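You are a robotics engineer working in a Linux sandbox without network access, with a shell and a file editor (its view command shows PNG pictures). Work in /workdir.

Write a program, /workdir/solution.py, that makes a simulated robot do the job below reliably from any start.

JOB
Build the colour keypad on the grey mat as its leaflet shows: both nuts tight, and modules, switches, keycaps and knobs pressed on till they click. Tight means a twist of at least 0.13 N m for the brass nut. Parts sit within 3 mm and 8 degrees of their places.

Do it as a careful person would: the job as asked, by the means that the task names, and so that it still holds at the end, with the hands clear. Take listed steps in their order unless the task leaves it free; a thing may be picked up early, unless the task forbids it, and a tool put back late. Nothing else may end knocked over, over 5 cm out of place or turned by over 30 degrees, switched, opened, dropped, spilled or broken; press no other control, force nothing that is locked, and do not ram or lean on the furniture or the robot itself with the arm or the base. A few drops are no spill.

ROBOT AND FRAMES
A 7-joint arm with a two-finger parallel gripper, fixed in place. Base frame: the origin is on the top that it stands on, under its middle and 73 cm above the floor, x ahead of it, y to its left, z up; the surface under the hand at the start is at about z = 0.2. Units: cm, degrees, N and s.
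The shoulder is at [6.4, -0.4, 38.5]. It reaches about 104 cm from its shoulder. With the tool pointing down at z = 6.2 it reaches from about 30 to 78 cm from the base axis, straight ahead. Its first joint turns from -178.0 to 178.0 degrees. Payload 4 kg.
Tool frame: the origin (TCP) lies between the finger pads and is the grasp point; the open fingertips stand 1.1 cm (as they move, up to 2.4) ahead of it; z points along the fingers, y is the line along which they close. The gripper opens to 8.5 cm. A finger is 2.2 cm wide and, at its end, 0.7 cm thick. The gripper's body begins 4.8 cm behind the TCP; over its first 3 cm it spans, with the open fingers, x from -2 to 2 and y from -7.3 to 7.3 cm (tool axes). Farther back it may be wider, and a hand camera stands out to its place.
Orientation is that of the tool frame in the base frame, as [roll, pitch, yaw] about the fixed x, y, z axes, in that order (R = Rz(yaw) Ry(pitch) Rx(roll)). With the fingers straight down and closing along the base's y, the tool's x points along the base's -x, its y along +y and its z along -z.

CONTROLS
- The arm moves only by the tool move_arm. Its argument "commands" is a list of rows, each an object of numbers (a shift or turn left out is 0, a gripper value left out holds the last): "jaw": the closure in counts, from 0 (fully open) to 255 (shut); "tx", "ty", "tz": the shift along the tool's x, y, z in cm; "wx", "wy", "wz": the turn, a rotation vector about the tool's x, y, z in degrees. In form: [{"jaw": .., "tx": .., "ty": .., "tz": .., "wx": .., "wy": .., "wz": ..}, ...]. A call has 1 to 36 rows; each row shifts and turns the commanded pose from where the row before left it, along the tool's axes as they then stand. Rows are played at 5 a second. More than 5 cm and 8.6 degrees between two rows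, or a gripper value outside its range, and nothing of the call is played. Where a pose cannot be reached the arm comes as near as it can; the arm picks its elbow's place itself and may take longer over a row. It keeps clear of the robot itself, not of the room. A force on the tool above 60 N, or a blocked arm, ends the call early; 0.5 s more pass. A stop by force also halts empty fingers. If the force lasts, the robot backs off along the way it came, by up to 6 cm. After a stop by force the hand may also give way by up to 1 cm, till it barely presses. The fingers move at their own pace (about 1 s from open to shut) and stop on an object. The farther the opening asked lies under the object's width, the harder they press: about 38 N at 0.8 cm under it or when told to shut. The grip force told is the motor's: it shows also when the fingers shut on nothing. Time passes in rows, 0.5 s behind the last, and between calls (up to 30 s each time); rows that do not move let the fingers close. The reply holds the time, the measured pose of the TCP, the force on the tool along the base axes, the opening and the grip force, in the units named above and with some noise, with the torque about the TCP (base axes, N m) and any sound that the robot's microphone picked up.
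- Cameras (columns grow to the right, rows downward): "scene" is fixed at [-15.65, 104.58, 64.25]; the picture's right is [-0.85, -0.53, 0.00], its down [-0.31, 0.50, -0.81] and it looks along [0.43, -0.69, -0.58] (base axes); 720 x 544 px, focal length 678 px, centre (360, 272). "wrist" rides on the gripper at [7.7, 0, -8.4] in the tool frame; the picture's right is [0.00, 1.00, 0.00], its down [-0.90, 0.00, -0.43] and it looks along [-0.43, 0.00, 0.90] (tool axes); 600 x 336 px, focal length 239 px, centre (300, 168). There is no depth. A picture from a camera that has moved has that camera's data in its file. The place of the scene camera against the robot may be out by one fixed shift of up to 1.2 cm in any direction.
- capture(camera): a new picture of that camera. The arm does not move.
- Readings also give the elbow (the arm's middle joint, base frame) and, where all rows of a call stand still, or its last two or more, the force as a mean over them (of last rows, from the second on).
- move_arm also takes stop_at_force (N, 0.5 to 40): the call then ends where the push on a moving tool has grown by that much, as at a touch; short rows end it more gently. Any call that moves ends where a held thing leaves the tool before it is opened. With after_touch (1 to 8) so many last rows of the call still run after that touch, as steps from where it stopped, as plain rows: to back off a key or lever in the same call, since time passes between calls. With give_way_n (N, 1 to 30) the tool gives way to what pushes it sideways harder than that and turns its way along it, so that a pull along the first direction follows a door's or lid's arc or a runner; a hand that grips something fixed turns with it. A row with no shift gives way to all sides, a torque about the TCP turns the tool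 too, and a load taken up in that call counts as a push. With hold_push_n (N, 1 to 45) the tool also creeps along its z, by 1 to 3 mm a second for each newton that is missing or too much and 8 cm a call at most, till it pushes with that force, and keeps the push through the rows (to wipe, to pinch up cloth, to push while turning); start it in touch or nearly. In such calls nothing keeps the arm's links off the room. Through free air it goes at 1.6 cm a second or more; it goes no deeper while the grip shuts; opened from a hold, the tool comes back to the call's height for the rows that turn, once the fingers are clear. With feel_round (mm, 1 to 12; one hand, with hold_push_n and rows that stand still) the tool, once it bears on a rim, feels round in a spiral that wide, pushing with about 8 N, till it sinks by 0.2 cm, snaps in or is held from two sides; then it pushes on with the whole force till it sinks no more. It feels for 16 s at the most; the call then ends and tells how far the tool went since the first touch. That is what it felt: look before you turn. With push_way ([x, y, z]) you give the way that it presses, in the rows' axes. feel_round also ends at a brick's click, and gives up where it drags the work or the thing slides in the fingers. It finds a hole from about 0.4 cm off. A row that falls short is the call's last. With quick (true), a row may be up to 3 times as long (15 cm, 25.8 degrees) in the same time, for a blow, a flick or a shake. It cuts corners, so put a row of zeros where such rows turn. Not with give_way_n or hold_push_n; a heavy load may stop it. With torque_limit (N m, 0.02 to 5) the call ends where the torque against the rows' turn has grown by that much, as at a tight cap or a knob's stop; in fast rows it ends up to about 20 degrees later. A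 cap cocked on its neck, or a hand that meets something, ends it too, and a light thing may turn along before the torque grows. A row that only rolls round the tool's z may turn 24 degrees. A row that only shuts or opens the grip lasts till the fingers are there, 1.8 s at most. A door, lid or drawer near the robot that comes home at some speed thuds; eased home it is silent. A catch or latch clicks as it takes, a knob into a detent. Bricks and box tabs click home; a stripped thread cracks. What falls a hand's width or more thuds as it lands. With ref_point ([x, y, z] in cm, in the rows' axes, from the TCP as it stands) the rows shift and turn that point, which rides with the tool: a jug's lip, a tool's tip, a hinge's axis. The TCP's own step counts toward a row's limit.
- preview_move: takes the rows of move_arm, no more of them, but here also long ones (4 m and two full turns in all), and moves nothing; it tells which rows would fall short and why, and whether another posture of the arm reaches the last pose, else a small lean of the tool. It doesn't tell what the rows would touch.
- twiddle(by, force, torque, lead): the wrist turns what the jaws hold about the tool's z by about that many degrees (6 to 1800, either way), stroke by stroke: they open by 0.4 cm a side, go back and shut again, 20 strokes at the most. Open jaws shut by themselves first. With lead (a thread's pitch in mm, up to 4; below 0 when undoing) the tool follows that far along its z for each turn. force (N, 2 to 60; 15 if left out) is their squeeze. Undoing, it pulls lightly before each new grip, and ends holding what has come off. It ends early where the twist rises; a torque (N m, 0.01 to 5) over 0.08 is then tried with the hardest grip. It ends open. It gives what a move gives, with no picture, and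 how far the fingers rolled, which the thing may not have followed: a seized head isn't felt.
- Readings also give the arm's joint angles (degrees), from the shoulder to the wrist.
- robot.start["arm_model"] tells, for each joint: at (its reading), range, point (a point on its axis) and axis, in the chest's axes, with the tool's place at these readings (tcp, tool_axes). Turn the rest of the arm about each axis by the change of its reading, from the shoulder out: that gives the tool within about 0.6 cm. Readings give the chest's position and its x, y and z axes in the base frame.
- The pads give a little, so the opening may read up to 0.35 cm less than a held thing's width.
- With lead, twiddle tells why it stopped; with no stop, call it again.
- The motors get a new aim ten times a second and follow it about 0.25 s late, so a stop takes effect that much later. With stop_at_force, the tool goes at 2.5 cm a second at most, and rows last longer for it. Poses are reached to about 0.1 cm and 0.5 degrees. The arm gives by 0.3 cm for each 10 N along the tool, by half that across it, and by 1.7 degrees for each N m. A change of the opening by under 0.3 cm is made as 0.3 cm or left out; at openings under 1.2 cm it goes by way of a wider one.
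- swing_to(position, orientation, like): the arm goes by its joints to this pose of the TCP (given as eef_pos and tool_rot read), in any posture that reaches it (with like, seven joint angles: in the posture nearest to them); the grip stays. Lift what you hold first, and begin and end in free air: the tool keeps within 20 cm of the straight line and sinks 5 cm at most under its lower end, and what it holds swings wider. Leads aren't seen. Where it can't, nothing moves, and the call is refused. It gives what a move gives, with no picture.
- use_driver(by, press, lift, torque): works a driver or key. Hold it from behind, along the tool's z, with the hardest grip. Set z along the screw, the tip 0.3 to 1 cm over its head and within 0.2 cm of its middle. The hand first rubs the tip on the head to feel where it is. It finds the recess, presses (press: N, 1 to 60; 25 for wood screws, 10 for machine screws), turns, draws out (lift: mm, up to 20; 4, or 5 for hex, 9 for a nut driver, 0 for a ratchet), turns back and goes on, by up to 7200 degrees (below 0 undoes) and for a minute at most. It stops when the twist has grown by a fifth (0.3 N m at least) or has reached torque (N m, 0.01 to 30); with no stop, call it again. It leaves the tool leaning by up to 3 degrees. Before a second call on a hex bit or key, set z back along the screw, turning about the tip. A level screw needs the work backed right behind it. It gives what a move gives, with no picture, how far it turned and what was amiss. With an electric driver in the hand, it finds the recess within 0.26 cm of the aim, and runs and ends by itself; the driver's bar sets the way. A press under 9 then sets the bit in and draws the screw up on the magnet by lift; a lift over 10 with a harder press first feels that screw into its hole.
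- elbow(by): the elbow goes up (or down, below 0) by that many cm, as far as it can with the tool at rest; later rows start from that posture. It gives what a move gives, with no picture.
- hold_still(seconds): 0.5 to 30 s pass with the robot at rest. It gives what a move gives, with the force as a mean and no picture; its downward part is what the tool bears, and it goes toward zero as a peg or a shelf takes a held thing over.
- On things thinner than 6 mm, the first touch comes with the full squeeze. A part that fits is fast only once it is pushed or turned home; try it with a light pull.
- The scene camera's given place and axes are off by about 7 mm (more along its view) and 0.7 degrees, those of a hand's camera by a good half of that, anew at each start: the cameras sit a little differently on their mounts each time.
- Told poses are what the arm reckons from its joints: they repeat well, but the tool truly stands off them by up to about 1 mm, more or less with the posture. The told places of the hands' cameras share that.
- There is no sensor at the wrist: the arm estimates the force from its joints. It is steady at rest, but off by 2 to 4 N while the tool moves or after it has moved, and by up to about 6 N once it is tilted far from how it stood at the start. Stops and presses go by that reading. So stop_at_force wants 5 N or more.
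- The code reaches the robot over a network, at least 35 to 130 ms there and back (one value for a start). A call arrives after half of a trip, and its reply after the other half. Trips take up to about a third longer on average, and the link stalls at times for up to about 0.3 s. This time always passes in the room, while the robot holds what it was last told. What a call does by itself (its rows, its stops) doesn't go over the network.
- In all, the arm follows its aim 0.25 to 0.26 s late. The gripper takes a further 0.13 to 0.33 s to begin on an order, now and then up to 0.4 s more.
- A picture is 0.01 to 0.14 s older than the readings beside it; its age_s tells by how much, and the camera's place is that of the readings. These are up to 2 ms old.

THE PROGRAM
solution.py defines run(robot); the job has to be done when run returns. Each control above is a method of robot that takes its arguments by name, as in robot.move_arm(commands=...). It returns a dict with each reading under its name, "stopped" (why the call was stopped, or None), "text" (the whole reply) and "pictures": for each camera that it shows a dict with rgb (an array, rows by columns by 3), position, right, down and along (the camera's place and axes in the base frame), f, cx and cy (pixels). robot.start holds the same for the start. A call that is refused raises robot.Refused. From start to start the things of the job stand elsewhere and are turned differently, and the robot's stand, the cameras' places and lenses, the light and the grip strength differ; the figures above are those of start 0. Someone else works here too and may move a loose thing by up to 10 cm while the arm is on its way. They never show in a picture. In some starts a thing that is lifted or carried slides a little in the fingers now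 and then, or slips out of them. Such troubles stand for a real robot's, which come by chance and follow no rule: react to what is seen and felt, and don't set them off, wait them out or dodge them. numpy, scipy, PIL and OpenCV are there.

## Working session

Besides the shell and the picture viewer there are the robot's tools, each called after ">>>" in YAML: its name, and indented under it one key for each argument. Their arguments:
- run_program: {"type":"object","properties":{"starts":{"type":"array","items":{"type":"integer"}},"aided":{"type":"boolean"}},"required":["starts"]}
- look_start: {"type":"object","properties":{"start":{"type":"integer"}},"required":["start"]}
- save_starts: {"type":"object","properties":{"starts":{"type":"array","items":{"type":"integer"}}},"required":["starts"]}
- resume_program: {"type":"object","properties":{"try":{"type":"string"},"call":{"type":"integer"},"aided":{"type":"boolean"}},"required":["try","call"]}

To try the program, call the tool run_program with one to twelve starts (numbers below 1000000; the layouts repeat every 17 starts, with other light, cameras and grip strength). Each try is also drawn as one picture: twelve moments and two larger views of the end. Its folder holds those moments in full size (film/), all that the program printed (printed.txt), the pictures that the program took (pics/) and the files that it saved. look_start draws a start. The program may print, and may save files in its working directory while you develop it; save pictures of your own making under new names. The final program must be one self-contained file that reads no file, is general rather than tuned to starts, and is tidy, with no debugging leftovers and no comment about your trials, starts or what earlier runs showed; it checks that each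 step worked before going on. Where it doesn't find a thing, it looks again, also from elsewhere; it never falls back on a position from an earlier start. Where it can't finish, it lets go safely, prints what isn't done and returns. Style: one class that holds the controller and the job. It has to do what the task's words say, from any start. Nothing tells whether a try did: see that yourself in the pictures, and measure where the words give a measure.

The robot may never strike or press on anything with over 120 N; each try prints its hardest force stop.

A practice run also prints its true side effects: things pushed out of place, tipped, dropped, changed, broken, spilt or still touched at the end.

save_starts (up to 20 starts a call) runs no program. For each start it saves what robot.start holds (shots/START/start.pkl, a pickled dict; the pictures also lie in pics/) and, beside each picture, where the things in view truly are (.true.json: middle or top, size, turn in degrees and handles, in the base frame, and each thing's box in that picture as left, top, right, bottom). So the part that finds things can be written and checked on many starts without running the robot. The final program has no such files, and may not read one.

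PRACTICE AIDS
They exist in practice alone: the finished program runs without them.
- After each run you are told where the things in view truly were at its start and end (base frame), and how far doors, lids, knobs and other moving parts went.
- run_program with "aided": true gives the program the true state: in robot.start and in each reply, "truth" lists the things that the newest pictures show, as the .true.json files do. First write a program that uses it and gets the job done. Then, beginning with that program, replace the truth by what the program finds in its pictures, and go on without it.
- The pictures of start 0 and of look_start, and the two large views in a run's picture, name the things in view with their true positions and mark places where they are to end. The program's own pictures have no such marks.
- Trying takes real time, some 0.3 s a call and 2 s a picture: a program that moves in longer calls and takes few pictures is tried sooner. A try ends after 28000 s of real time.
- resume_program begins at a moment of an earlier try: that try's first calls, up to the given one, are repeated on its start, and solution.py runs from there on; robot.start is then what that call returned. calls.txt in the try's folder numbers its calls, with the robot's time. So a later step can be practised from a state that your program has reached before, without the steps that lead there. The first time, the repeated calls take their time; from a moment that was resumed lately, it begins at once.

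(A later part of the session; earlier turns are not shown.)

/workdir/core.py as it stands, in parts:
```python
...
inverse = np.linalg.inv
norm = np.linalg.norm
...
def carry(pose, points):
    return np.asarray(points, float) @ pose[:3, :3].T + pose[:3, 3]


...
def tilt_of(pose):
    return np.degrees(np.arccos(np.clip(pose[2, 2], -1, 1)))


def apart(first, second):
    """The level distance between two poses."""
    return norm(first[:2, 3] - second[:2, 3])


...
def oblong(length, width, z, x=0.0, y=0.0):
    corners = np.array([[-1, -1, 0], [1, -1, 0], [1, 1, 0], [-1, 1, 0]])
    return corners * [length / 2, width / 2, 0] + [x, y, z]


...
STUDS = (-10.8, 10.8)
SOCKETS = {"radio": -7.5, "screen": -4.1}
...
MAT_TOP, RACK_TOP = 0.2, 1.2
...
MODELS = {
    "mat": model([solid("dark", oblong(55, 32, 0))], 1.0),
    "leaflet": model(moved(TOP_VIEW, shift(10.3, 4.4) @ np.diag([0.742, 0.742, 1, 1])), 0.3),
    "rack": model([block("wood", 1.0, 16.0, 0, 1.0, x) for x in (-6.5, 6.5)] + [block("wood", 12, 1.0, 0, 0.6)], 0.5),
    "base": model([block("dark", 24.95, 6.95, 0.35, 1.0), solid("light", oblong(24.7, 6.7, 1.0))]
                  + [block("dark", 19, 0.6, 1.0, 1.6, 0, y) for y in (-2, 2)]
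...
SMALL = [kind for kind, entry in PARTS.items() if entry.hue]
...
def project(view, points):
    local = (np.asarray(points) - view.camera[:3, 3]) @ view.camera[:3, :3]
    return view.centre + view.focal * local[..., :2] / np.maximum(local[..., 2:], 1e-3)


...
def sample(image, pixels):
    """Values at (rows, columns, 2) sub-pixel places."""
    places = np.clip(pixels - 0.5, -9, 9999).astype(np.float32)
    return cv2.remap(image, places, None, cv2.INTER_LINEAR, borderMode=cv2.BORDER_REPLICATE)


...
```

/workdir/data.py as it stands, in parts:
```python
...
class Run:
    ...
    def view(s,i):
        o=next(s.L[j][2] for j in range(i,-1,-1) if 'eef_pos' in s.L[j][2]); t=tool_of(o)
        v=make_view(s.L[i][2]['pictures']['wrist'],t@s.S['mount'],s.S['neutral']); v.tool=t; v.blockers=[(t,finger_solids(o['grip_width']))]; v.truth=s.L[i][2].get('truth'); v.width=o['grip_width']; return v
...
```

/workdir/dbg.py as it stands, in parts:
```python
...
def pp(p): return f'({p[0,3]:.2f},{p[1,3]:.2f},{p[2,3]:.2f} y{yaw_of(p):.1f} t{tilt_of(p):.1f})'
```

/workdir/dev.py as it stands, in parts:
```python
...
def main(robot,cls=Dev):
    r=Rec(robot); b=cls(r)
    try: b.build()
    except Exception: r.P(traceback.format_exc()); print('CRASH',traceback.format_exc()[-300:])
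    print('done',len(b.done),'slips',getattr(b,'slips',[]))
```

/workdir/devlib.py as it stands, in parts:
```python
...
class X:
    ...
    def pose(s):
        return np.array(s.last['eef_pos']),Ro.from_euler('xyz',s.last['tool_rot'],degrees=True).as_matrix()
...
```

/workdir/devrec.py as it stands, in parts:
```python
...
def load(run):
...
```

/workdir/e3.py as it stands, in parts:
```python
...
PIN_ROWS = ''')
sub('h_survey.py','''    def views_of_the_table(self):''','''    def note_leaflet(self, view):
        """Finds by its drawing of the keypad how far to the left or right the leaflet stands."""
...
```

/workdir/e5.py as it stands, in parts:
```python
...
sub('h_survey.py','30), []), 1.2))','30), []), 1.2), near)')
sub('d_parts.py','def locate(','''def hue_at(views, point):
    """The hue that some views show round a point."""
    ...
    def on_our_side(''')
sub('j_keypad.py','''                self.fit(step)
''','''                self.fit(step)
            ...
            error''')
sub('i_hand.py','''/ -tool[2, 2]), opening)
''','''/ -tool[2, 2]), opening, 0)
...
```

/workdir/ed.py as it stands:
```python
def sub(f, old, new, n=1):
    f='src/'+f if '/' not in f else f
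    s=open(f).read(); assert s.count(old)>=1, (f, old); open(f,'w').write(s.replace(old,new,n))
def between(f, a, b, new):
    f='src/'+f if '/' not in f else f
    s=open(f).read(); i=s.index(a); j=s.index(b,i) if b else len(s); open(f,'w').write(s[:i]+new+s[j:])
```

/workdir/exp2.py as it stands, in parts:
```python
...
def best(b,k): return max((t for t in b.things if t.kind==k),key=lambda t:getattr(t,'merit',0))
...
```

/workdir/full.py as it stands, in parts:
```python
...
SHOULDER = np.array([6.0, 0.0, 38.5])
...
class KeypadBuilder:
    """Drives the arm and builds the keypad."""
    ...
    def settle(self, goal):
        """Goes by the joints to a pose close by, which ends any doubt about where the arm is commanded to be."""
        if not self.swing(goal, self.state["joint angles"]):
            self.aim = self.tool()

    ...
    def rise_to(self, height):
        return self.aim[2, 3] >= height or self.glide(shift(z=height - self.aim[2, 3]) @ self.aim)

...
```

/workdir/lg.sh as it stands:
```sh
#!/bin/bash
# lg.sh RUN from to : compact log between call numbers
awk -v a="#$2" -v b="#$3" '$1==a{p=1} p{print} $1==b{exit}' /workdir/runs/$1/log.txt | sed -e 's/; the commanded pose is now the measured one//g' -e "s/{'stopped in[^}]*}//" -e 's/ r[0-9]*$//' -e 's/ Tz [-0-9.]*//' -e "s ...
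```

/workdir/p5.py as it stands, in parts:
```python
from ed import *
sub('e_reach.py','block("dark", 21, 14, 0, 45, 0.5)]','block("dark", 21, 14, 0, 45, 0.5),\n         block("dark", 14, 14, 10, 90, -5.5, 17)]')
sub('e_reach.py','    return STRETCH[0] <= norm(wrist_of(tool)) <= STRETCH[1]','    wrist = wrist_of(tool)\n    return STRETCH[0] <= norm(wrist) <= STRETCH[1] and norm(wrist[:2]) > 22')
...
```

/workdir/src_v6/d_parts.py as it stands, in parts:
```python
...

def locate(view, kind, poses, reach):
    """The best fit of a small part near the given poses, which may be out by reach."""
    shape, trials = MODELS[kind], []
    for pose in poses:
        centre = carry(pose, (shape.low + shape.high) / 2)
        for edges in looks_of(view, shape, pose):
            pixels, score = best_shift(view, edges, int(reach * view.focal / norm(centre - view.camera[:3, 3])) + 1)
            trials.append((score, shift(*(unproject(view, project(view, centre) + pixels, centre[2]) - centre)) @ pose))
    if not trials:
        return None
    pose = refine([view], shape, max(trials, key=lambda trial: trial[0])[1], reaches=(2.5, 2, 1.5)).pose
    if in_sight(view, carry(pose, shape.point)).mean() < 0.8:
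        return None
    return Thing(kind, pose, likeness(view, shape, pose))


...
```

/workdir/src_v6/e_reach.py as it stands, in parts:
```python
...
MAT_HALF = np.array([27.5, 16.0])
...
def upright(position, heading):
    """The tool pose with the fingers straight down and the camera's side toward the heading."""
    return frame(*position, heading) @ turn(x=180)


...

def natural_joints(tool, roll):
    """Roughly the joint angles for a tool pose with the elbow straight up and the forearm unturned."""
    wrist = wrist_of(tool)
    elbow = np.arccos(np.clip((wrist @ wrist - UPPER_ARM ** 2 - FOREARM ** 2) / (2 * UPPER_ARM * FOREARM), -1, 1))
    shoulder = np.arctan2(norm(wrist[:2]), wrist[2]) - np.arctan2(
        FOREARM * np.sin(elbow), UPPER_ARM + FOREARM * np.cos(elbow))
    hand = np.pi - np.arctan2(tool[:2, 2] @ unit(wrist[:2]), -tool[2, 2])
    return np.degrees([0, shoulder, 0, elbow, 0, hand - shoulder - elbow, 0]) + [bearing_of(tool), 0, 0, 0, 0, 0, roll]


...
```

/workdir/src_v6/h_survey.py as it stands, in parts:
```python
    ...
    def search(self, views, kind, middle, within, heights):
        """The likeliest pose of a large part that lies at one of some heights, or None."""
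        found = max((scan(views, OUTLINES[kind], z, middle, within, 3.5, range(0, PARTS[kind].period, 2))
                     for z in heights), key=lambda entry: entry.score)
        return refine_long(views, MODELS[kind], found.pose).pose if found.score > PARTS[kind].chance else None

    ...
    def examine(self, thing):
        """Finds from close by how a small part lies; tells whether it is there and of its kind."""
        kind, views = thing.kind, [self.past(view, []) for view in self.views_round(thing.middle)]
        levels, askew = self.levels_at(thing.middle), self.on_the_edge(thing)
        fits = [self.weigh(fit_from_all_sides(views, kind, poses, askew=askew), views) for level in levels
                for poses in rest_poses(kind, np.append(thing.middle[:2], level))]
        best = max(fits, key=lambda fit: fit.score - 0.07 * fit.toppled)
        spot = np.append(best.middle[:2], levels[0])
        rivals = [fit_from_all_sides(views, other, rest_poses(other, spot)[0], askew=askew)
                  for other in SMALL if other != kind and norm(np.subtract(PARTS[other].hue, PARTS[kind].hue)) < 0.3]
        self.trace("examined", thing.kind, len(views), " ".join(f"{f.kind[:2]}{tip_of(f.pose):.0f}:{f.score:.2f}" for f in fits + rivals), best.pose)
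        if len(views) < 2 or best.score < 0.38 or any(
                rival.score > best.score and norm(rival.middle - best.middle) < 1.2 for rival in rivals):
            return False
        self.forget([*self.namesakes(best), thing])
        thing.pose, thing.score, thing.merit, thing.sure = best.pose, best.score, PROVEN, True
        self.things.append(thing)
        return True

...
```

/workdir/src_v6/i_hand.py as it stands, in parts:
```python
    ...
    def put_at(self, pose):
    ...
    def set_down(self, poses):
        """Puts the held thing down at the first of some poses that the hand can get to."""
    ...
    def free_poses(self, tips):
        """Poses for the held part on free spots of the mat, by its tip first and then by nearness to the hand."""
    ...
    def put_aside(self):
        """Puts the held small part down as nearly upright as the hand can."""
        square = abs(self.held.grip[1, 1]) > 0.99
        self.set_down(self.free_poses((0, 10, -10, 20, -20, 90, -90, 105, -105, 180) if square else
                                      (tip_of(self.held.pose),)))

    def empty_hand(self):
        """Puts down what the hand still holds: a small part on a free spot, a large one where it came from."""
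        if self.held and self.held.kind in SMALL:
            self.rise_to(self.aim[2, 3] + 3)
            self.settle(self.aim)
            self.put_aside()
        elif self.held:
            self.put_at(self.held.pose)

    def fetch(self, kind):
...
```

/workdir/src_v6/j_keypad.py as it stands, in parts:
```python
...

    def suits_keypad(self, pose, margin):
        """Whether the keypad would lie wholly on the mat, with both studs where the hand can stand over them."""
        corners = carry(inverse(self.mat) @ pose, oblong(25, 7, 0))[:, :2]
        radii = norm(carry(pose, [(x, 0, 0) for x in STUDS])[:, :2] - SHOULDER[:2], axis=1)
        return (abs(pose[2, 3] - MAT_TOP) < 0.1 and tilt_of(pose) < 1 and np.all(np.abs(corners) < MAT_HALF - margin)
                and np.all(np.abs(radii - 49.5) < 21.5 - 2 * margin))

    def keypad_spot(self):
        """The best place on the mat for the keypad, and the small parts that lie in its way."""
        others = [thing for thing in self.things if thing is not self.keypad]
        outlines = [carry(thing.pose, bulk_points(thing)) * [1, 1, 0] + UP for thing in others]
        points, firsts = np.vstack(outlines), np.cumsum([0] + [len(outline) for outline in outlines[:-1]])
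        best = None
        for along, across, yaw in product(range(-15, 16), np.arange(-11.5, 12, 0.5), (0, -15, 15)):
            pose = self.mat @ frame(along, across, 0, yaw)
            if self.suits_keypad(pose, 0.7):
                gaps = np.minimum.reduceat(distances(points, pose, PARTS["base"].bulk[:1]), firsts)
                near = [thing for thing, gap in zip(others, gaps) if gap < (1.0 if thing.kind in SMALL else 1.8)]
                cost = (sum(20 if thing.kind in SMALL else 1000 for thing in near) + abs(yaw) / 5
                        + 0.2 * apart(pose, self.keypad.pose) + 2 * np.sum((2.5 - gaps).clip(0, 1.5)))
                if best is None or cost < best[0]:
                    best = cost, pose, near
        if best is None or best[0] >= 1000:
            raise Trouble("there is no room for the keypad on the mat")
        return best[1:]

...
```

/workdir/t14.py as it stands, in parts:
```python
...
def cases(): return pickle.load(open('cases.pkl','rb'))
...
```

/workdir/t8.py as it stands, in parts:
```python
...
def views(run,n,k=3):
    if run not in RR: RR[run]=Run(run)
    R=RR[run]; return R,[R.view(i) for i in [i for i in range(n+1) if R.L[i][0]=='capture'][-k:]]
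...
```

```bash
cd /workdir && cat > e2.py <<'E'
from ed import *
sub('d_parts.py','''def locate(view,''','''def shows_navy(views, pose):
    """Whether a module at a pose shows the radio's blue board in one of some views."""
    points = carry(pose, MODELS["radio"].point * [0.85, 0.92, 1])
    return any(np.percentile(sample(view.image, project(view, points)[None])[0, :, 2], 15) < -0.2 for view in views)


def locate(view,''')
sub('h_survey.py','''        if len(views) < 2 or best.score < 0.38 or any(
''','''        wrong_module = kind in SOCKETS and shows_navy(views, best.pose) != (kind == "radio")
        if len(views) < 2 or best.score < 0.38 or wrong_module or any(
''')
sub('i_hand.py','''        self.set_down(self.free_poses((0, 10, -10, 20, -20, 90, -90, 105, -105, 180) if square else
''','''        self.set_down(self.free_poses((0, 10, -10, 20, -20, 50, -50, 90, -90, 105, -105, 180) if square else
''')
sub('i_hand.py','''        """Puts down what the hand still holds: a small part on a free spot, a large one where it came from."""
        if self.held and self.held.kind in SMALL:
            self.rise_to(self.aim[2, 3] + 3)
            self.settle(self.aim)
            self.put_aside()
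        elif self.held:
            self.put_at(self.held.pose)
''','''        """Puts down what the hand holds: a large part where it came from, a small one aside, to be examined again."""
        thing = self.held
        if thing and thing.kind in SMALL:
            self.rise_to(self.aim[2, 3] + 3)
            self.settle(self.aim)
            self.put_aside()
            thing.sure = False
        elif thing:
            self.put_at(thing.pose)
''')
E
python3 e2.py; ./build.sh; ./lg.sh 031_start82 188 225 250; grep -h "twid" runs/031_start*/log.txt | python3 -c "
import sys,re
for l in sys.stdin:
    m=re.search(r'\[([-\d.]+), ([-\d.]+), ([-\d.]+)\] \[([-\d.]+), ([-\d.]+), ([-\d.]+)\].* j \[(.*)\]',l)
    x,y=float(m[1]),float(m[2]); j=eval(m[7]); r=((x-6)**2+y*y)**.5
    tilt=((180-abs(float(m[4])))**2+float(m[5])**2)**.5
    if r<38: print(f'{r:.1f} tilt {tilt:.1f}',j[2],j[4],j[5],end=' ; ')
"
```

```text
#188 move1  [19.57, 47.75, 5.64] [179.9, -0.1, -69.9] F [0.8, -0.1, -0.9] w 3.12 0.1   j [89, 55, 25, 97, -36, 36, -114] t518.2
#189 move1  [19.53, 47.73, 9.7] [179.9, 0.0, -69.8] F [0.5, 2.1, 1.4] w 3.12 0.1   j [91, 51, 27, 97, -33, 40, -116] t519.0
===== 4 nut call 189
#190 move19  [23.18, 56.46, 8.78] [179.8, 0.0, 77.3] F [1.2, 0.1, -0.1] w 3.45 0.0   j [68, 59, -9, 74, 11, 48, -3] t523.5
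#191 swin0  [23.1, 56.36, 8.58] [179.9, 0.1, 77.1] F [1.4, 1.3, 1.0] w 3.45 0.1   j [68, 59, -9, 74, 11, 48, -3] t524.3
#192 capture
> grasp nut (23.10,56.27,0.20 y-0.6 t0.0) 0.79 1.68 0 False 1.53
#193 move1  [23.14, 56.27, 5.22] [179.9, 0.2, 74.5] F [-0.1, -0.3, 1.2] w 3.45 0.0   j [69, 62, -8, 74, 10, 45, -6] t526.3
#194 move6 {'s': 9.0} [23.12, 56.29, 2.98] [179.9, 0.2, 74.5] F [1.9, 1.0, 0.2] w 3.45 0.1   j [69, 64, -8, 74, 10, 43, -6] t528.0
#195 move1  [23.11, 56.29, 2.99] [179.9, 0.2, 74.5] F [1.6, 1.2, 0.2] w 2.07 39.5   j [69, 64, -8, 74, 10, 43, -6] t529.4
#196 move4  [23.16, 56.3, 8.7] [179.9, 0.1, 74.5] F [0.1, 2.2, -0.3] w 2.07 39.7   j [69, 58, -9, 74, 10, 48, -5] t530.8
#197 move12  [19.42, 26.24, 8.43] [180.0, 0.2, 89.5] F [-1.4, 0.8, 1.0] w 2.07 39.7   j [61, 40, -3, 135, 23, 5, 4] t533.8
#198 capture
> keypad 0.84 (0.10,0.02,0.00 y0.0 t0.0)
#199 move5 {'s': 6.0} [19.49, 26.12, 6.56] [179.9, 0.2, 90.0] F [1.7, 0.6, 0.9] w 2.07 39.9   j [62, 44, 0, 136, 24, 1, 4] t535.5
#200 swin0  [19.49, 26.15, 6.57] [179.9, 0.2, 90.0] F [1.6, 0.6, 1.0] w 2.07 39.6   j [62, 44, 0, 136, 24, 1, 4] t536.3
#201 move15 {'s': 5.0} [19.5, 26.12, 5.96] [-180.0, 0.2, 90.0] F [0.8, -1.5, 0.6] w 2.04 39.1 stopped in row 9: TOUCH  j [63, 45, 0, 136, 24, 0, 4] t538.7
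> touch 0.47
#202 move4 {'h': 5} [19.44, 26.19, 5.94] [-180.0, 0.3, 9.9] F [-3.1, 1.2, 3.4] w 2.04 40.4   j [62, 45, 0, 135, -17, 0, -36] t541.4
#203 twid0 {'by': 1800, 'force': 15, 'torque': 0.17, 'lead': 0.7} [19.49, 26.2, 5.73] [179.9, 0.1, 79.5] F [0.9, 2.3, -0.9] w 3.15 0.1  {'fingers rolled': 468.0, 'strokes': 8} j [63, 45, 0, 135, -171, 1, -172] t605.1
#204 swin0  [19.4, 26.16, 5.82] [179.9, 0.1, 79.5] F [1.1, 0.5, 0.2] w 3.15 0.0   j [63, 45, 0, 136, -171, 1, -172] t606.0
#205 twid0 {'by': 1800, 'force': 15, 'torque': 0.17, 'lead': 0.7} [19.52, 26.2, 5.69] [-179.9, 0.9, 99.9] F [1.7, 1.0, -0.3] w 3.12 0.1  {'fingers rolled': 700.0, 'strokes': 5} j [63, 45, 0, 135, -171, -1, -152] t666.9
#206 swin0  [19.43, 26.15, 5.7] [179.8, -0.1, 99.9] F [1.2, 0.2, -0.4] w 3.12 0.1   j [63, 45, 0, 136, -171, 1, -152] t667.8
#207 twid0 {'by': 1800, 'force': 15, 'torque': 0.17, 'lead': 0.7} [19.46, 26.01, 5.15] [179.6, -5.5, 151.6] F [-2.6, -0.7, 0.9] w 2.04 39.4 the force on the tool passed its limit at 67 N (the readings are from after the stop) {'fingers rolled': 630.0
#208 move1  [19.62, 26.04, 5.12] [179.6, -5.5, 151.6] F [1.7, -2.3, 0.1] w 3.09 0.2   j [53, 47, -4, 136, -134, 3, -130] t729.6
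#209 move1  [19.98, 25.93, 9.07] [179.5, -5.5, 151.7] F [0.3, 0.1, 1.0] w 3.12 0.0   j [43, 41, -17, 135, -134, -7, -130] t730.6
> TROUBLE the fingers lost the nut
#210 move1  [19.99, 25.86, 13.26] [179.4, -5.5, 151.6] F [0.0, 2.3, -0.3] w 3.12 0.1   j [34, 35, -29, 134, -142, -18, -123] t731.4
#211 swin0  [19.74, 25.75, 13.24] [179.6, -5.5, 151.6] F [-0.2, -1.3, -0.6] w 3.12 0.1   j [28, 38, -38, 134, -129, -22, -138] t732.9
#212 move9  [18.24, 31.18, 11.96] [179.5, -3.5, -138.6] F [0.3, 3.6, -1.0] w 3.12 0.2   j [30, 51, -54, 124, -118, -43, -86] t735.3
#213 move1  [18.19, 31.14, 13.25] [179.6, -3.4, -138.8] F [1.2, 1.9, 0.1] w 3.12 0.0   j [29, 50, -57, 123, -120, -45, -85] t736.1
#214 swin0  [18.24, 31.2, 13.31] [179.9, -3.6, -138.8] F [-1.1, 1.5, 0.1] w 3.12 0.1   j [90, 37, 32, 125, -40, 32, -166] t741.2
#215 move9  [16.67, 36.5, 11.28] [-179.9, -1.8, -69.4] F [1.2, 0.1, 0.3] w 3.12 0.0   j [88, 40, 19, 118, -24, 27, -120] t743.6
#216 move11  [15.15, 41.91, 9.22] [-179.9, 0.0, -0.2] F [1.0, -0.1, 0.2] w 3.12 0.2   j [78, 44, 1, 110, -2, 25, -76] t746.4
#217 capture
#218 move5  [15.07, 31.91, 9.28] [-179.9, 0.0, -0.2] F [1.3, 1.4, -0.4] w 3.12 0.0   j [74, 39, 0, 129, -1, 12, -73] t748.1
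#219 capture
> keypad 0.76 (0.12,-0.09,0.00 y-0.4 t0.0)
#220 move10  [19.3, 26.02, 8.72] [-179.9, 0.0, 62.8] F [2.2, 1.6, -0.2] w 3.12 0.1   j [59, 40, -5, 136, 32, 6, -32] t750.9
#221 swin0  [19.31, 26.03, 8.73] [-179.9, 0.0, 62.8] F [2.0, 1.7, -0.2] w 3.12 0.1   j [59, 40, -5, 136, 32, 6, -32] t751.9
#222 move8 {'s': 6.0} [19.35, 26.01, 5.7] [-180.0, 0.0, 62.8] F [0.8, 0.2, 3.0] w 3.12 0.0   j [63, 45, 1, 136, 33, -1, -32] t754.1
#223 move1  [19.37, 26.0, 5.71] [-180.0, 0.0, 62.8] F [1.8, -0.1, 3.3] w 2.04 39.6   j [63, 45, 1, 136, 33, -1, -32] t755.5
#224 twid0 {'by': 1800, 'force': 15, 'torque': 0.17, 'lead': 0.7} [19.39, 26.04, 5.63] [-179.8, -0.2, -21.8] F [2.3, -1.0, 0.2] w 3.12 0.0 the twist at the wrist rose to the torque asked for {'fingers rolled': 254.0, 'strokes': 4} j [62, 45, -1, 136,
#225 swin0  [19.31, 25.98, 5.73] [-179.8, -0.2, -21.8] F [1.5, 0.5, 0.1] w 3.12 0.0   j [62, 45, -1, 136, -19, -2, -66] t784.3
29.3 tilt 0.3 -17 -83 -12 ; 29.4 tilt 0.4 -18 -83 -14 ; 29.4 tilt 0.4 -2 -33 -2 ; 29.5 tilt 0.2 -1 -37 -1 ; 37.0 tilt 1.1 37 -69 32 ; 37.1 tilt 0.4 36 -70 29 ; 37.1 tilt 0.4 12 -38 14 ; 37.1 tilt 0.3 13 -40 15 ; 29.8 tilt 0.5 -1 -173 0 ; 29.8 tilt 0.2 0 -171 0 ; 29.9 tilt 0.4 -2 -106 -2 ; 29.9 tilt 0.2 1 -107 1 ; 33.0 tilt 0.5 28 -78 22 ; 33.0 tilt 0.0 28 -78 21 ; 33.0 tilt 0.0 9 -51 8 ; 33.0 tilt 0.1 10 -55 9 ; 31.4 tilt 0.5 38 -84 29 ; 31.5 tilt 0.3 36 -86 27 ; 31.5 tilt 0.3 26 -81 19 ; 31.5 tilt 0.1 27 -83 20 ; 31.5 tilt 0.1 28 -83 20 ; 33.7 tilt 0.4 36 -76 28 ; 33.7 tilt 0.3 34 -78 26 ; 33.7 tilt 0.4 13 -55 12 ; 33.7 tilt 0.1 14 -57 12 ; 34.5 tilt 0.7 47 -81 38 ; 34.5 tilt 0.8 46 -82 36 ; 34.5 tilt 0.2 31 -72 24 ; 34.5 tilt 0.1 32 -73 25 ; 35.6 tilt 0.5 34 -71 28 ; 35.6 tilt 0.1 33 -72 26 ; 35.6 tilt 0.5 13 -46 14 ; 35.6 tilt 0.1 15 -49 14 ; 29.6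 tilt 0.6 0 -150 0 ; 29.6 tilt 0.5 0 -159 0 ; 29.6 tilt 0.2 14 -93 10 ; 29.6 tilt 0.1 15 -93 11 ; 30.4 tilt 0.5 -1 -91 -1 ; 30.4 tilt 0.6 0 -150 1 ; 30.4 tilt 0.4 -14 -98 -10 ; 30.4 tilt 0.2 -10 -95 -7 ; 29.5 tilt 0.1 0 -171 1 ; 29.5 tilt 0.9 0 -171 -1 ; 29.3 tilt 5.5 -4 -134 4 ; 29.3 tilt 0.3 -1 -19 -2 ; 29.3 tilt 0.2 -1 -20 -1 ; 
```

```bash
cd /workdir && cat > e3.py <<'E'
from ed import *
sub('j_keypad.py','''        """Whether the keypad would lie wholly on the mat, with both studs where the hand can stand over them."""''',
'''        """Whether the keypad would lie wholly on the mat, with both studs where a bent wrist can stand over them."""''')
sub('j_keypad.py','''np.all(np.abs(radii - 49.5) < 21.5 - 2 * margin))''','''np.all(np.abs(radii - 51) < 20 - 3 * margin))''')
E
python3 e3.py; ./build.sh; cat > t15.py <<'E'
from dbg import *
import glob
seen={}
for d in sorted(glob.glob('runs/03*')+glob.glob('runs/02[67]*'),reverse=True):
    k=int(d.split('start')[1])%17
    sts=sorted(glob.glob(d+'/st_*.pkl'),key=lambda s:int(s.split('_')[-1][:-4]))
    if not sts or k in seen: continue
    S=pickle.load(open(sts[0],'rb'))
    if S['done']: continue
    seen[k]=d
    b=KeypadBuilder.__new__(KeypadBuilder); vars(b).update(S)
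    rad=lambda p: norm(carry(p,[(x,0,0) for x in STUDS])[:,:2]-SHOULDER[:2],axis=1).round(1)
    s=f'{k} {d[5:]} {rad(b.keypad.pose)} ok={b.suits_keypad(b.keypad.pose,0)}'
    try:
        p,near=b.keypad_spot(); s+=f' -> {rad(p)} {pp(inverse(b.mat)@p)} {[t.kind for t in near]} moved {apart(p,b.keypad.pose):.1f}'
    except Trouble as e: s+=str(e)
    print(s)
print(sorted(seen))
E
OMP_NUM_THREADS=1 python3 t15.py | sort -n
```

```text
0 031_start68 [37.1 56.6] ok=True -> [56.3 36.2] (0.00,-8.50,0.00 y-0.0 t0.0) [] moved 0.5
[0, 1, 2, 3, 5, 6, 8, 9, 10, 11, 12, 13, 14, 16]
1 031_start69 [59.7 39.2] ok=True -> [39.9 60.6] (1.00,-10.50,0.00 y0.0 t0.0) [] moved 1.1
2 031_start70 [32.1 40.8] ok=False -> [54.5 33.5] (-4.00,-11.50,0.00 y-0.0 t0.0) ['screen'] moved 8.9
3 031_start71 [40.4 50.5] ok=False -> [54.5 33.3] (-0.00,-11.50,-0.00 y-0.0 t0.0) ['green'] moved 4.8
5 031_start73 [31.5 47.4] ok=True -> [51.8 33.5] (-4.00,-9.00,0.00 y-0.0 t0.0) [] moved 4.7
6 031_start74 [33.2 54.6] ok=False -> [53.8 33.7] (-2.00,-11.50,0.00 y-0.0 t0.0) [] moved 1.1
8 031_start76 [53.6 34.5] ok=True -> [53.3 34.7] (1.00,-8.50,0.00 y0.0 t0.0) [] moved 0.1
9 027_start43 [35.6 55.2] ok=True -> [56.4 36.3] (0.00,-8.50,0.00 y0.0 t0.0) [] moved 1.4
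10 031_start78 [35.5 55.8] ok=True -> [56.5 36. ] (-1.00,-11.00,-0.00 y-0.0 t0.0) [] moved 1.4
11 031_start79 [28.8 36.9] ok=False -> [51.5 33.2] (-9.00,-9.50,0.00 y0.0 t0.0) ['switch'] moved 10.8
12 031_start80 [30.4 50.5] ok=False -> [53.2 33.1] (-2.00,-9.50,0.00 y0.0 t0.0) ['switch', 'radio'] moved 2.9
13 026_start47 [24.6 43. ] ok=False -> [55.7 35.4] (-14.00,-11.50,0.00 y-0.0 t0.0) ['switch', 'nut', 'radio'] moved 14.1
14 031_start82 [39.9 37.3] ok=False -> [53.7 33.3] (-3.00,-11.00,-0.00 y-0.0 t0.0) ['knob', 'radio', 'yellow', 'switch', 'white'] moved 7.3
16 031_start67 [25.  42.9] ok=False -> [53.8 33.7] (-12.00,-11.50,-0.00 y-0.0 t0.0) ['nut'] moved 12.2
```

```bash
cd /workdir && cat > e4.py <<'E'
from ed import *
between('j_keypad.py','    def suits_keypad(','    def keypad_spot(','''    def suits_keypad(self, pose, margin):
        """Whether the keypad would lie wholly on the mat, with both studs where a bent wrist can stand over them."""
        corners = carry(inverse(self.mat) @ pose, oblong(25, 7, 0))[:, :2]
        return (abs(pose[2, 3] - MAT_TOP) < 0.1 and tilt_of(pose) < 1 and np.all(np.abs(corners) < MAT_HALF - margin)
                and np.all(np.abs(stud_radii(pose) - 51) < 20 - margin))

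''')
sub('j_keypad.py','''(0, -15, 15)):''','''(0, -10, 10, -20, 20)):''')
sub('j_keypad.py','''                        + 0.2 * apart(pose, self.keypad.pose) + 2 * np.sum((2.5 - gaps).clip(0, 1.5)))
''','''                        + 0.2 * apart(pose, self.keypad.pose) + 2 * np.sum((2.5 - gaps).clip(0, 1.5))
                        + 5 * np.sum((np.abs(stud_radii(pose) - 51) - 17.5).clip(0)))
''')
sub('e_reach.py','''def natural_joints(''','''def stud_radii(keypad):
    """How far the keypad's studs stand from the shoulder's upright."""
    return norm(carry(keypad, [(x, 0, 0) for x in STUDS])[:, :2] - SHOULDER[:2], axis=1)


def natural_joints(''')
E
python3 e4.py; ./build.sh; OMP_NUM_THREADS=1 python3 t15.py | sort -n | grep False
```

```text
2 031_start70 [32.1 40.8] ok=False -> [54.5 33.5] (-4.00,-11.50,0.00 y-0.0 t0.0) ['screen'] moved 8.9
3 031_start71 [40.4 50.5] ok=False -> [54.5 33.4] (0.00,-11.00,-0.00 y-0.0 t0.0) ['green'] moved 5.2
6 031_start74 [33.2 54.6] ok=False -> [53.8 33.7] (-2.00,-11.50,0.00 y-0.0 t0.0) [] moved 1.1
11 031_start79 [28.8 36.9] ok=False -> [51.7 33.5] (-9.00,-9.00,0.00 y0.0 t0.0) ['switch'] moved 11.1
12 031_start80 [30.4 50.5] ok=False -> [52.4 32.5] (-1.00,-9.00,0.00 y0.0 t0.0) [] moved 2.0
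13 026_start47 [24.6 43. ] ok=False -> [51.1 32.1] (-8.00,-8.00,0.00 y-0.0 t0.0) ['nut', 'nut'] moved 8.2
14 031_start82 [39.9 37.3] ok=False -> [52.4 34.1] (-2.00,-9.50,0.00 y10.0 t0.0) ['knob', 'radio', 'yellow', 'switch', 'white'] moved 7.9
16 031_start67 [25.  42.9] ok=False -> [53.8 33.7] (-12.00,-11.50,-0.00 y-0.0 t0.0) ['nut'] moved 12.2
```

```bash
cd /workdir && grep -c "> spot" runs/031_start82/log.txt; grep "> spot" runs/031_start82/log.txt | cut -c1-150; for f in runs/02[6-9]*/log.txt runs/03*/log.txt; do grep -H "blocked\|passed its limit\|leant" $f | sed -e 's/; the commanded pose is now the measured one//' -e 's/runs.//; s/.log.txt//' | cut -c1-260; done | head -40; python3 - <<'E'
import pickle
L=pickle.load(open('/workdir/runs/031_start82/rec.pkl','rb'))
print(L[2]['eef_pos'],L[2]['tool_rot'],L[2]['joint angles'])
E
```

```text
5
> spot (1.00,-11.50,-0.00 y-0.0 t0.0) ['knob', 'radio', 'yellow', 'white']
> spot (1.00,-11.50,-0.00 y-0.0 t0.0) ['radio', 'yellow', 'white']
> spot (1.00,-11.50,-0.00 y-0.0 t0.0) ['yellow', 'white']
> spot (1.00,-11.50,-0.00 y-0.0 t0.0) ['white']
> spot (1.00,-11.50,-0.00 y-0.0 t0.0) []
027_start37:#387 move12  [45.53, 12.02, 8.32] [179.9, 38.2, -34.3] F [0.5, 0.0, -2.9] Tz -0.02 w 3.15 0.0 stopped in row 12: the arm was blocked (hand on something outside) {'the wrist leant on something, up to 37 N': '', 'hardest press of base, trunk or arm s
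027_start37:#388 move3  [45.53, 11.97, 20.29] [180.0, 37.9, -34.4] F [0.3, -0.6, -3.0] Tz -0.01 w 3.15 0.1  {'the wrist leant on something, up to 9 N': '', 'hardest press of base, trunk or arm so far': '36 N'} j [-12, 52, -24, 82, -6, 77, -40] t998.6 r1061
027_start37:#390 move20  [42.77, 14.76, 17.72] [179.8, 36.7, -23.4] F [1.0, -1.2, -2.0] Tz -0.13 w 3.15 0.1 stopped in row 18: the arm was blocked (hand on something outside) {'the wrist leant on something, up to 39 N': '', 'hardest press of base, trunk or arm
027_start37:#403 move34  [44.56, 13.58, 24.54] [-179.9, 32.1, 2.6] F [0.7, -1.5, -2.0] Tz -0.22 w 3.11 0.1 stopped in row 27: the arm was blocked (forearm on something outside) {'the forearm leant on something, up to 36 N': '', 'hardest press of base, trunk or
027_start37:#404 swin0  [23.14, 43.0, 24.15] [-179.9, 0.0, 67.9] F [0.3, -1.2, -1.0] Tz -0.19 w 3.11 0.0  {'the forearm leant on something, up to 15 N': '', 'hardest press of base, trunk or arm so far': '36 N'} j [67, 31, -1, 97, 1, 52, -1] t1036.9 r1082
027_start37:#405 move20  [43.89, 15.29, 18.0] [-179.3, 37.3, -22.8] F [-0.6, -0.5, -3.7] Tz -0.07 w 3.11 0.0 stopped in row 19: the arm was blocked (hand on something outside) {'the wrist leant on something, up to 47 N': '', 'hardest press of base, trunk or ar
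027_start37:#406 move1  [43.87, 15.26, 20.34] [-179.3, 37.2, -22.7] F [0.5, -0.4, -2.5] Tz -0.19 w 3.11 0.0  {'the wrist leant on something, up to 6 N': '', 'hardest press of base, trunk or arm so far': '46 N'} j [16, 50, 16, 83, -28, 85, -14] t1041.9 r1084
027_start37:#420 move12  [44.0, 12.04, 8.62] [179.9, 38.5, -33.3] F [-0.6, -1.2, -2.5] Tz -0.33 w 3.18 0.2 stopped in row 12: the arm was blocked (forearm on something outside) {'the forearm leant on something, up to 40 N': '', 'hardest press of base, trunk or
027_start37:#423 move20  [43.77, 15.37, 18.12] [-179.5, 37.3, -21.9] F [0.7, 0.1, -2.6] Tz -0.06 w 3.18 0.1 stopped in row 18: the arm was blocked (hand on something outside) {'the wrist leant on something, up to 38 N': '', 'hardest press of base, trunk or arm
027_start37:#424 move1  [43.81, 15.35, 20.28] [-179.5, 37.1, -21.9] F [-0.9, 0.1, -2.7] Tz -0.12 w 3.18 0.1  {'the wrist leant on something, up to 9 N': '', 'hardest press of base, trunk or arm so far': '46 N'} j [17, 50, 15, 82, -27, 85, -14] t1077.4 r1103
031_start82:#1 move26  [1.56, 41.84, 27.32] [-180.0, -1.8, 155.8] F [0.2, 0.7, 1.3] Tz 0.06 w 8.52 0.1 stopped in row 5: the arm was blocked (arm near the robot's body)  j [88, 24, -9, 104, 2, 52, 58] t2.4 r2
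031_start82:#207 twid0 {'by': 1800, 'force': 15, 'torque': 0.17, 'lead': 0.7} [19.46, 26.01, 5.15] [179.6, -5.5, 151.6] F [-2.6, -0.7, 0.9] Tz 0.12 w 2.04 39.4 the force on the tool passed its limit at 67 N (the readings are from after the stop) {'fingers roll
[-3.19, 42.42, 25.97] [-180.0, 0.0, -180.0] [94.7, 26.9, -10.4, 101.3, 5.9, 52.4, 72.4]
```

```bash
cd /workdir && cat exp10.py exp9.py; ./lg.sh 031_start79 186 204 200; ls runs/031_start79/st_* | tr '\n' ' '
```

```text
from dev import *
class X(Dev):
    faults=['lose','ok','short','ok','ok','ok','ok']
    def tighten(s,step):
        f=s.faults[0]; s.faults=s.faults[1:]+['ok']
        if f=='lose': s.twiddle(500,TIGHT); raise Trouble('on purpose')
        if f=='short': s.twiddle(500,TIGHT); return False
        return super().tighten(step)
    def fit(s,step):
        if step.kind=='radio': raise Trouble('enough')
        super().fit(step)
# deliberate drops (dev only) to practise the recovery
from dev import *
import random
class Z(Dev):
    plan={}
    def line_up(s,step,offset=np.eye(4)):
        key=len(s.done); n=s.plan.get(key,0)
        if n:
            s.plan={**s.plan,key:n-1}
            goal=s.goal_for(step); large=step.kind not in SMALL
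            end=shift(z=4)@goal@shift(y=8*np.sign(carry(inverse(goal),s.aim[:3,3])[1])) if large else shift(z=3)@goal
            path=s.clear_route(end,s.state['grip_width']); k=max(1,int(len(path)*random.uniform(.15,.95)))
            rows=s.rows_along(path[:k+1]); rows[max(0,k-2)]['jaw']=float(np.interp(min(s.state['grip_width']+1.5,8.5),*JAW_OPENINGS))
            s.call('move_arm',commands=rows[:36]); s.aim=s.tool(); s.opening=s.state['grip_width']; s.trace('DROP',step.kind,k,len(path))
            s.fallen,s.held=s.held,None; s.fallen.pose=s.tool()@s.fallen.grip
            raise Trouble('dropped on purpose')
        return super().line_up(step,offset)
    def fit(s,step):
        if len(s.done)>=s.upto: raise Trouble('enough')
        super().fit(step)
#186 move1  [57.0, -18.09, 2.72] [-180.0, 0.1, -20.0] F [0.3, 0.7, 1.9] w 4.25 0.1   j [-6, 62, 23, 86, -33, 39, 25] t695.7
#187 move3  [57.06, -18.12, 6.75] [-180.0, 0.1, -20.0] F [1.1, 1.2, 1.5] w 4.25 0.0   j [-6, 57, 25, 87, -31, 43, 23] t696.9
#188 move2  [56.98, -18.04, 8.42] [179.9, 0.1, -20.0] F [1.1, 0.9, -0.3] w 4.96 0.0   j [-5, 56, 25, 87, -30, 44, 23] t698.0
#189 swin0  [56.99, -18.06, 8.42] [-180.0, 0.1, -20.0] F [1.1, 0.9, -0.3] w 4.96 0.2   j [-5, 56, 25, 87, -30, 44, 23] t698.9
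#190 capture
> grasp radio (56.85,-17.91,0.20 y159.3 t0.0) 0.78 1.44 0 False 2.75
#191 move1  [56.9, -17.92, 5.27] [179.9, 0.1, -20.5] F [0.7, 1.2, 0.3] w 4.96 0.0   j [-6, 59, 24, 87, -31, 41, 23] t702.2
#192 move6 {'s': 9.0} [56.83, -17.87, 2.98] [180.0, 0.1, -20.5] F [1.5, 0.1, 2.2] w 4.96 0.0   j [-6, 61, 22, 87, -32, 39, 24] t704.0
#193 swin0  [56.84, -17.9, 3.03] [179.9, 0.1, -20.5] F [0.7, 1.0, 2.2] w 4.96 0.1   j [-7, 61, 21, 87, -30, 38, 22] t704.9
#194 move1  [56.86, -17.9, 3.08] [180.0, 0.1, -20.5] F [0.7, 1.0, 2.5] w 3.59 28.8   j [-7, 61, 21, 87, -30, 38, 22] t706.2
#195 move4  [56.9, -17.9, 8.49] [179.9, 0.1, -20.5] F [2.5, -0.4, -0.2] w 3.59 28.7   j [-6, 55, 23, 87, -28, 44, 20] t707.6
#196 move8  [48.76, -20.27, 8.67] [180.0, -0.2, -6.9] F [1.0, 0.2, 0.5] w 2.04 0.0 stopped in row 4: the held thing left the tool  j [-15, 49, 17, 102, -24, 33, 39] t709.0
> TROUBLE the radio slipped out of the fingers
#197 hold0 {'seconds': 1.5} [48.75, -20.28, 8.67] [180.0, -0.2, -6.9] F [2.7, -1.1, 0.9] w 2.04 0.1   j [-15, 49, 17, 102, -24, 33, 39] t711.1
#198 move2  [48.76, -20.28, 13.67] [179.9, -0.3, -7.0] F [1.4, 1.0, 0.7] w 2.04 0.0   j [-13, 43, 19, 102, -21, 39, 37] t712.2
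#199 move1  [48.78, -20.28, 13.64] [179.9, -0.2, -6.9] F [0.7, 1.0, 0.5] w 8.47 0.0   j [-13, 43, 20, 101, -21, 39, 37] t714.0
#200 move14  [48.89, -18.35, 13.25] [180.0, 0.1, 84.6] F [2.2, 0.3, 0.1] w 8.47 0.0   j [-27, 42, -5, 102, 6, 36, 102] t717.6
#201 capture
#202 move16  [50.52, -21.04, 13.25] [-179.8, 0.0, -25.3] F [1.3, 1.3, 1.8] w 8.47 0.1   j [-11, 46, 24, 97, -26, 42, 22] t721.6
#203 capture
#204 move16  [47.45, -21.69, 13.32] [-179.9, -0.2, -135.4] F [1.7, 1.4, 1.0] w 8.47 0.1   j [4, 52, 51, 103, -51, 52, -64] t725.6
runs/031_start79/st_103.pkl runs/031_start79/st_1032.pkl runs/031_start79/st_1094.pkl runs/031_start79/st_1110.pkl runs/031_start79/st_1126.pkl runs/031_start79/st_1143.pkl runs/031_start79/st_1160.pkl runs/031_start79/st_1187.pkl runs/031_start79/st_125.pkl runs/031_start79/st_165.pkl runs/031_start79/st_30.pkl runs/031_start79/st_61.pkl runs/031_start79/st_79.pkl runs/031_start79/st_867.pkl runs/031_start79/st_893.pkl runs/031_start79/st_910.pkl runs/031_start79/st_926.pkl runs/031_start79/st_943.pkl runs/031_start79/st_959.pkl runs/031_start79/st_975.pkl runs/031_start79/st_992.pkl 
```

```bash
cd /workdir
cat > solution.py <<'E'
import sys; sys.path.insert(0,'/workdir')
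def run(robot):
    import dev, exp9
    class Y(exp9.Z):
        short=True; upto=99
        plan={4:1,5:2,6:2,8:1,12:1,14:1,17:1,19:1,20:1}
    dev.main(robot,Y)
E
```

```text
(no output)
```

>>> run_program:
  starts: [79,82,80,73]
  aided: true

```text
start 79: the program ran to its end; ended at 2112 s after 1075 calls; force stops 0; side effects: none; picture: runs/032_start79/film.png
truly, at the start (base frame, cm): keypad base middle [33.6, -14.8, 1.8], turned 39.0 degrees; keypad board middle [33.0, -32.1, 2.4], turned -180.0 degrees; switch plate middle [33.0, -41.4, 1.4], turned -180.0 degrees; brass nut middle [50.3, -14.7, 0.8], turned 51.0 degrees; brass nut middle [54.1, -35.6, 0.9], turned -7.0 degrees; radio module middle [57.8, -14.9, 0.9], turned -56.0 degrees; screen module middle [59.0, -33.0, 0.9], turned 59.0 degrees; key switch middle [52.3, -40.3, 1.1], turned -42.0 degrees; key switch middle [54.1, -31.7, 1.1], turned 42.0 degrees; key switch middle [47.3, -41.6, 1.1], turned 102.0 degrees; key switch middle [18.3, -33.8, 1.1], turned 14.0 degrees; key switch middle [50.0, -34.4, 1.1], turned -170.0 degrees; key switch middle [48.8, -24.2, 1.1], turned 114.0 degrees; red keycap middle [6.5, -26.9, 0.8], turned 162.0 degrees; green keycap middle [9.2, -22.1, 0.8], turned -31.0 degrees; blue keycap middle [9.2, -44.9, 0.8], turned 175.0 degrees
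truly, at the end (base frame, cm): keypad base middle [42.0, -22.1, 1.9], turned 0.0 degrees; keypad board middle [41.9, -22.2, 3.0], turned -180.0 degrees; switch plate middle [41.9, -22.1, 2.6], turned -180.0 degrees; brass nut middle [52.8, -22.1, 3.8], turned -103.0 degrees; brass nut middle [31.2, -22.1, 3.8], turned -44.0 degrees; radio module middle [49.4, -22.1, 2.9], turned -180.0 degrees; screen module middle [46.0, -22.1, 2.9], turned -179.0 degrees; key switch middle [37.1, -23.7, 3.1], turned 0.0 degrees; key switch middle [39.9, -20.6, 3.1], turned 90.0 degrees; key switch middle [42.7, -20.6, 3.1], turned -180.0 degrees; key switch middle [39.9, -23.7, 3.1], turned 90.0 degrees; key switch middle [42.7, -23.7, 3.1], turned -91.0 degrees; key switch middle [37.1, -20.6, 3.1], turned 90.0 degrees; red keycap middle [42.7, -23.7, 4.1], turned -90.0 degrees; green keycap middle [39.9, -23.7, 4.1], turned 0.0 degrees; blue keycap middle [37.1, -23.7, 4.1], turned -90.0 degrees
done 21 slips ['nut', 'radio', 'radio', 'screen', 'screen', 'switch', 'switch', 'green', 'white', 'knob', 'knob']

start 82: the program ran to its end; ended at 2586 s after 1299 calls; force stops 0; side effects: none; picture: runs/032_start82/film.png
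truly, at the start (base frame, cm): keypad base middle [14.7, 36.0, 1.8], turned 174.0 degrees; keypad board middle [32.1, 38.0, 2.4], turned -90.0 degrees; switch plate middle [40.1, 38.1, 1.4], turned -92.0 degrees; brass nut middle [29.8, 52.7, 0.9], turned -118.0 degrees; brass nut middle [23.1, 56.4, 0.9], turned -114.0 degrees; radio module middle [19.0, 51.0, 0.9], turned -166.0 degrees; screen module middle [29.8, 60.2, 0.9], turned 78.0 degrees; key switch middle [26.7, 48.2, 1.1], turned -74.0 degrees; key switch middle [23.9, 52.4, 1.1], turned 18.0 degrees; key switch middle [36.5, 53.0, 1.1], turned -148.0 degrees; key switch middle [20.9, 61.8, 1.1], turned -112.0 degrees; key switch middle [17.4, 55.8, 1.1], turned 75.0 degrees; key switch middle [29.0, 64.8, 1.1], turned 53.0 degrees; red keycap middle [36.3, 18.0, 0.8], turned -48.0 degrees; green keycap middle [19.2, 19.7, 0.8], turned 158.0 degrees; blue keycap middle [38.0, 22.8, 0.8], turned -1.0 degrees
truly, at the end (base frame, cm): keypad base middle [21.6, 40.0, 1.9], turned 100.0 degrees; keypad board middle [21.6, 39.9, 3.0], turned -80.0 degrees; switch plate middle [21.6, 40.0, 2.6], turned -80.0 degrees; brass nut middle [23.5, 29.3, 3.4], turned -34.0 degrees; brass nut middle [19.7, 50.6, 3.8], turned 87.0 degrees; radio module middle [20.3, 47.3, 2.9], turned -80.0 degrees; screen module middle [20.9, 43.9, 2.9], turned 101.0 degrees; key switch middle [20.0, 40.5, 3.1], turned -80.0 degrees; key switch middle [23.0, 41.0, 3.1], turned -80.0 degrees; red keycap middle [23.0, 41.0, 4.1], turned 11.0 degrees; green keycap middle [23.5, 38.3, 4.1], turned -170.0 degrees; blue keycap middle [24.0, 35.5, 4.1], turned 100.0 degrees; yellow keycap middle [20.0, 40.5, 4.1], turned 100.0 degrees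; white keycap middle [20.5, 37.7, 4.1], turned -170.0 degrees; purple keycap middle [21.0, 35.0, 4.1], turned -80.0 degrees; black knob middle [21.5, 31.9, 3.8], turned -61.0 degrees
done 21 slips ['nut', 'radio', 'radio', 'radio', 'screen', 'screen', 'switch', 'switch', 'green', 'white', 'knob', 'knob']

start 80: the program ran to its end; ended at 2775 s after 1491 calls; force stops 0; side effects: none; picture: runs/032_start80/film.png
truly, at the start (base frame, cm): keypad base middle [21.5, 37.1, 1.9], turned -92.0 degrees; keypad board middle [30.6, 39.3, 2.4], turned 89.0 degrees; switch plate middle [41.4, 38.0, 1.4], turned -90.0 degrees; brass nut middle [26.0, 59.4, 0.9], turned -117.0 degrees; brass nut middle [14.7, 40.8, 0.8], turned 4.0 degrees; radio module middle [21.7, 55.0, 0.9], turned 3.0 degrees; screen module middle [31.8, 59.9, 0.9], turned -96.0 degrees; key switch middle [41.6, 58.3, 1.1], turned 20.0 degrees; key switch middle [31.5, 54.8, 1.1], turned 60.0 degrees; key switch middle [43.5, 62.0, 1.1], turned -1.0 degrees; key switch middle [18.3, 54.1, 1.1], turned -97.0 degrees; key switch middle [18.2, 64.0, 1.1], turned 72.0 degrees; key switch middle [39.1, 62.6, 1.1], turned 135.0 degrees; red keycap middle [29.4, 15.5, 0.8], turned 111.0 degrees; green keycap middle [15.5, 11.3, 0.8], turned 49.0 degrees; blue keycap middle [42.2, 15.6, 0.8], turned -51.0 degrees
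truly, at the end (base frame, cm): keypad base middle [22.1, 39.0, 1.9], turned -90.0 degrees; keypad board middle [22.2, 39.0, 3.0], turned -90.0 degrees; switch plate middle [22.1, 39.0, 2.6], turned -90.0 degrees; brass nut middle [22.1, 49.8, 3.8], turned 76.0 degrees; brass nut middle [22.1, 28.2, 3.8], turned -78.0 degrees; radio module middle [22.2, 46.5, 2.9], turned -90.0 degrees; screen module middle [22.2, 43.1, 2.9], turned -90.0 degrees; key switch middle [23.7, 39.8, 3.1], turned 90.0 degrees; key switch middle [20.9, 44.7, 3.6], turned 90.0 degrees; red keycap middle [23.7, 39.8, 4.1], turned -180.0 degrees; green keycap middle [23.7, 37.0, 4.1], turned 90.0 degrees; blue keycap middle [23.7, 34.2, 4.1], turned 0.0 degrees; yellow keycap middle [20.6, 39.8, 4.1], turned -180.0 degrees; white keycap middle [20.6, 37.0, 4.1], turned 180.0 degrees; purple keycap middle [20.6, 34.2, 4.1], turned 90.0 degrees; black knob middle [23.7, 31.1, 3.8], turned 13.0 degrees
SKIP 12 switch the switch was not found
done 21 slips ['nut', 'radio', 'radio', 'screen', 'screen', 'switch', 'green', 'white', 'knob', 'knob']

start 73: the program ran to its end; ended at 5066 s after 2335 calls; force stops 0; side effects: none; picture: runs/032_start73/film.png
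truly, at the start (base frame, cm): keypad base middle [37.4, -22.8, 1.9], turned -175.0 degrees; keypad board middle [38.0, -32.1, 2.4], turned 180.0 degrees; switch plate middle [38.1, -41.9, 1.4], turned 178.0 degrees; brass nut middle [52.8, -28.7, 0.9], turned 97.0 degrees; brass nut middle [59.3, -40.8, 0.9], turned -60.0 degrees; radio module middle [53.9, -14.1, 0.8], turned -107.0 degrees; screen module middle [59.1, -21.2, 0.9], turned -24.0 degrees; key switch middle [59.1, -16.5, 1.1], turned 47.0 degrees; key switch middle [54.2, -33.9, 1.1], turned 90.0 degrees; key switch middle [65.2, -28.5, 1.1], turned -95.0 degrees; key switch middle [44.7, -15.5, 1.1], turned -89.0 degrees; key switch middle [61.9, -26.3, 1.1], turned 9.0 degrees; key switch middle [59.4, -32.7, 1.1], turned -12.0 degrees; red keycap middle [19.4, -37.8, 0.8], turned -81.0 degrees; green keycap middle [14.9, -44.2, 0.8], turned -11.0 degrees; blue keycap middle [17.8, -21.1, 0.8], turned -126.0 degrees
truly, at the end (base frame, cm): keypad base middle [37.4, -22.8, 1.9], turned -175.0 degrees; keypad board middle [37.4, -22.8, 3.0], turned -175.0 degrees; switch plate middle [37.4, -22.8, 2.6], turned -175.0 degrees; brass nut middle [48.1, -21.8, 3.8], turned -2.0 degrees; brass nut middle [26.6, -23.8, 3.8], turned 171.0 degrees; radio module middle [46.7, -20.2, 3.4], turned 144.0 degrees; screen module middle [41.5, -22.4, 2.9], turned -175.0 degrees; key switch middle [32.7, -24.8, 3.1], turned 95.0 degrees; key switch middle [35.5, -24.5, 3.1], turned 95.0 degrees; key switch middle [45.5, -26.6, 1.0], turned 101.0 degrees; key switch middle [38.0, -21.2, 3.1], turned -85.0 degrees; key switch middle [35.2, -21.4, 3.1], turned 96.0 degrees; key switch middle [38.3, -24.3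, 3.1], turned 5.0 degrees; red keycap middle [38.3, -24.3, 4.1], turned 5.0 degrees; green keycap middle [35.5, -24.5, 4.1], turned 95.0 degrees; blue keycap middle [32.7, -24.8, 4.1], turned -85.0 degrees
SKIP 5 radio the radio was not found
SKIP 12 switch the switch was not found
done 21 slips ['plate', 'nut', 'radio', 'radio', 'screen', 'screen', 'switch', 'switch', 'green', 'white', 'knob', 'knob']
```

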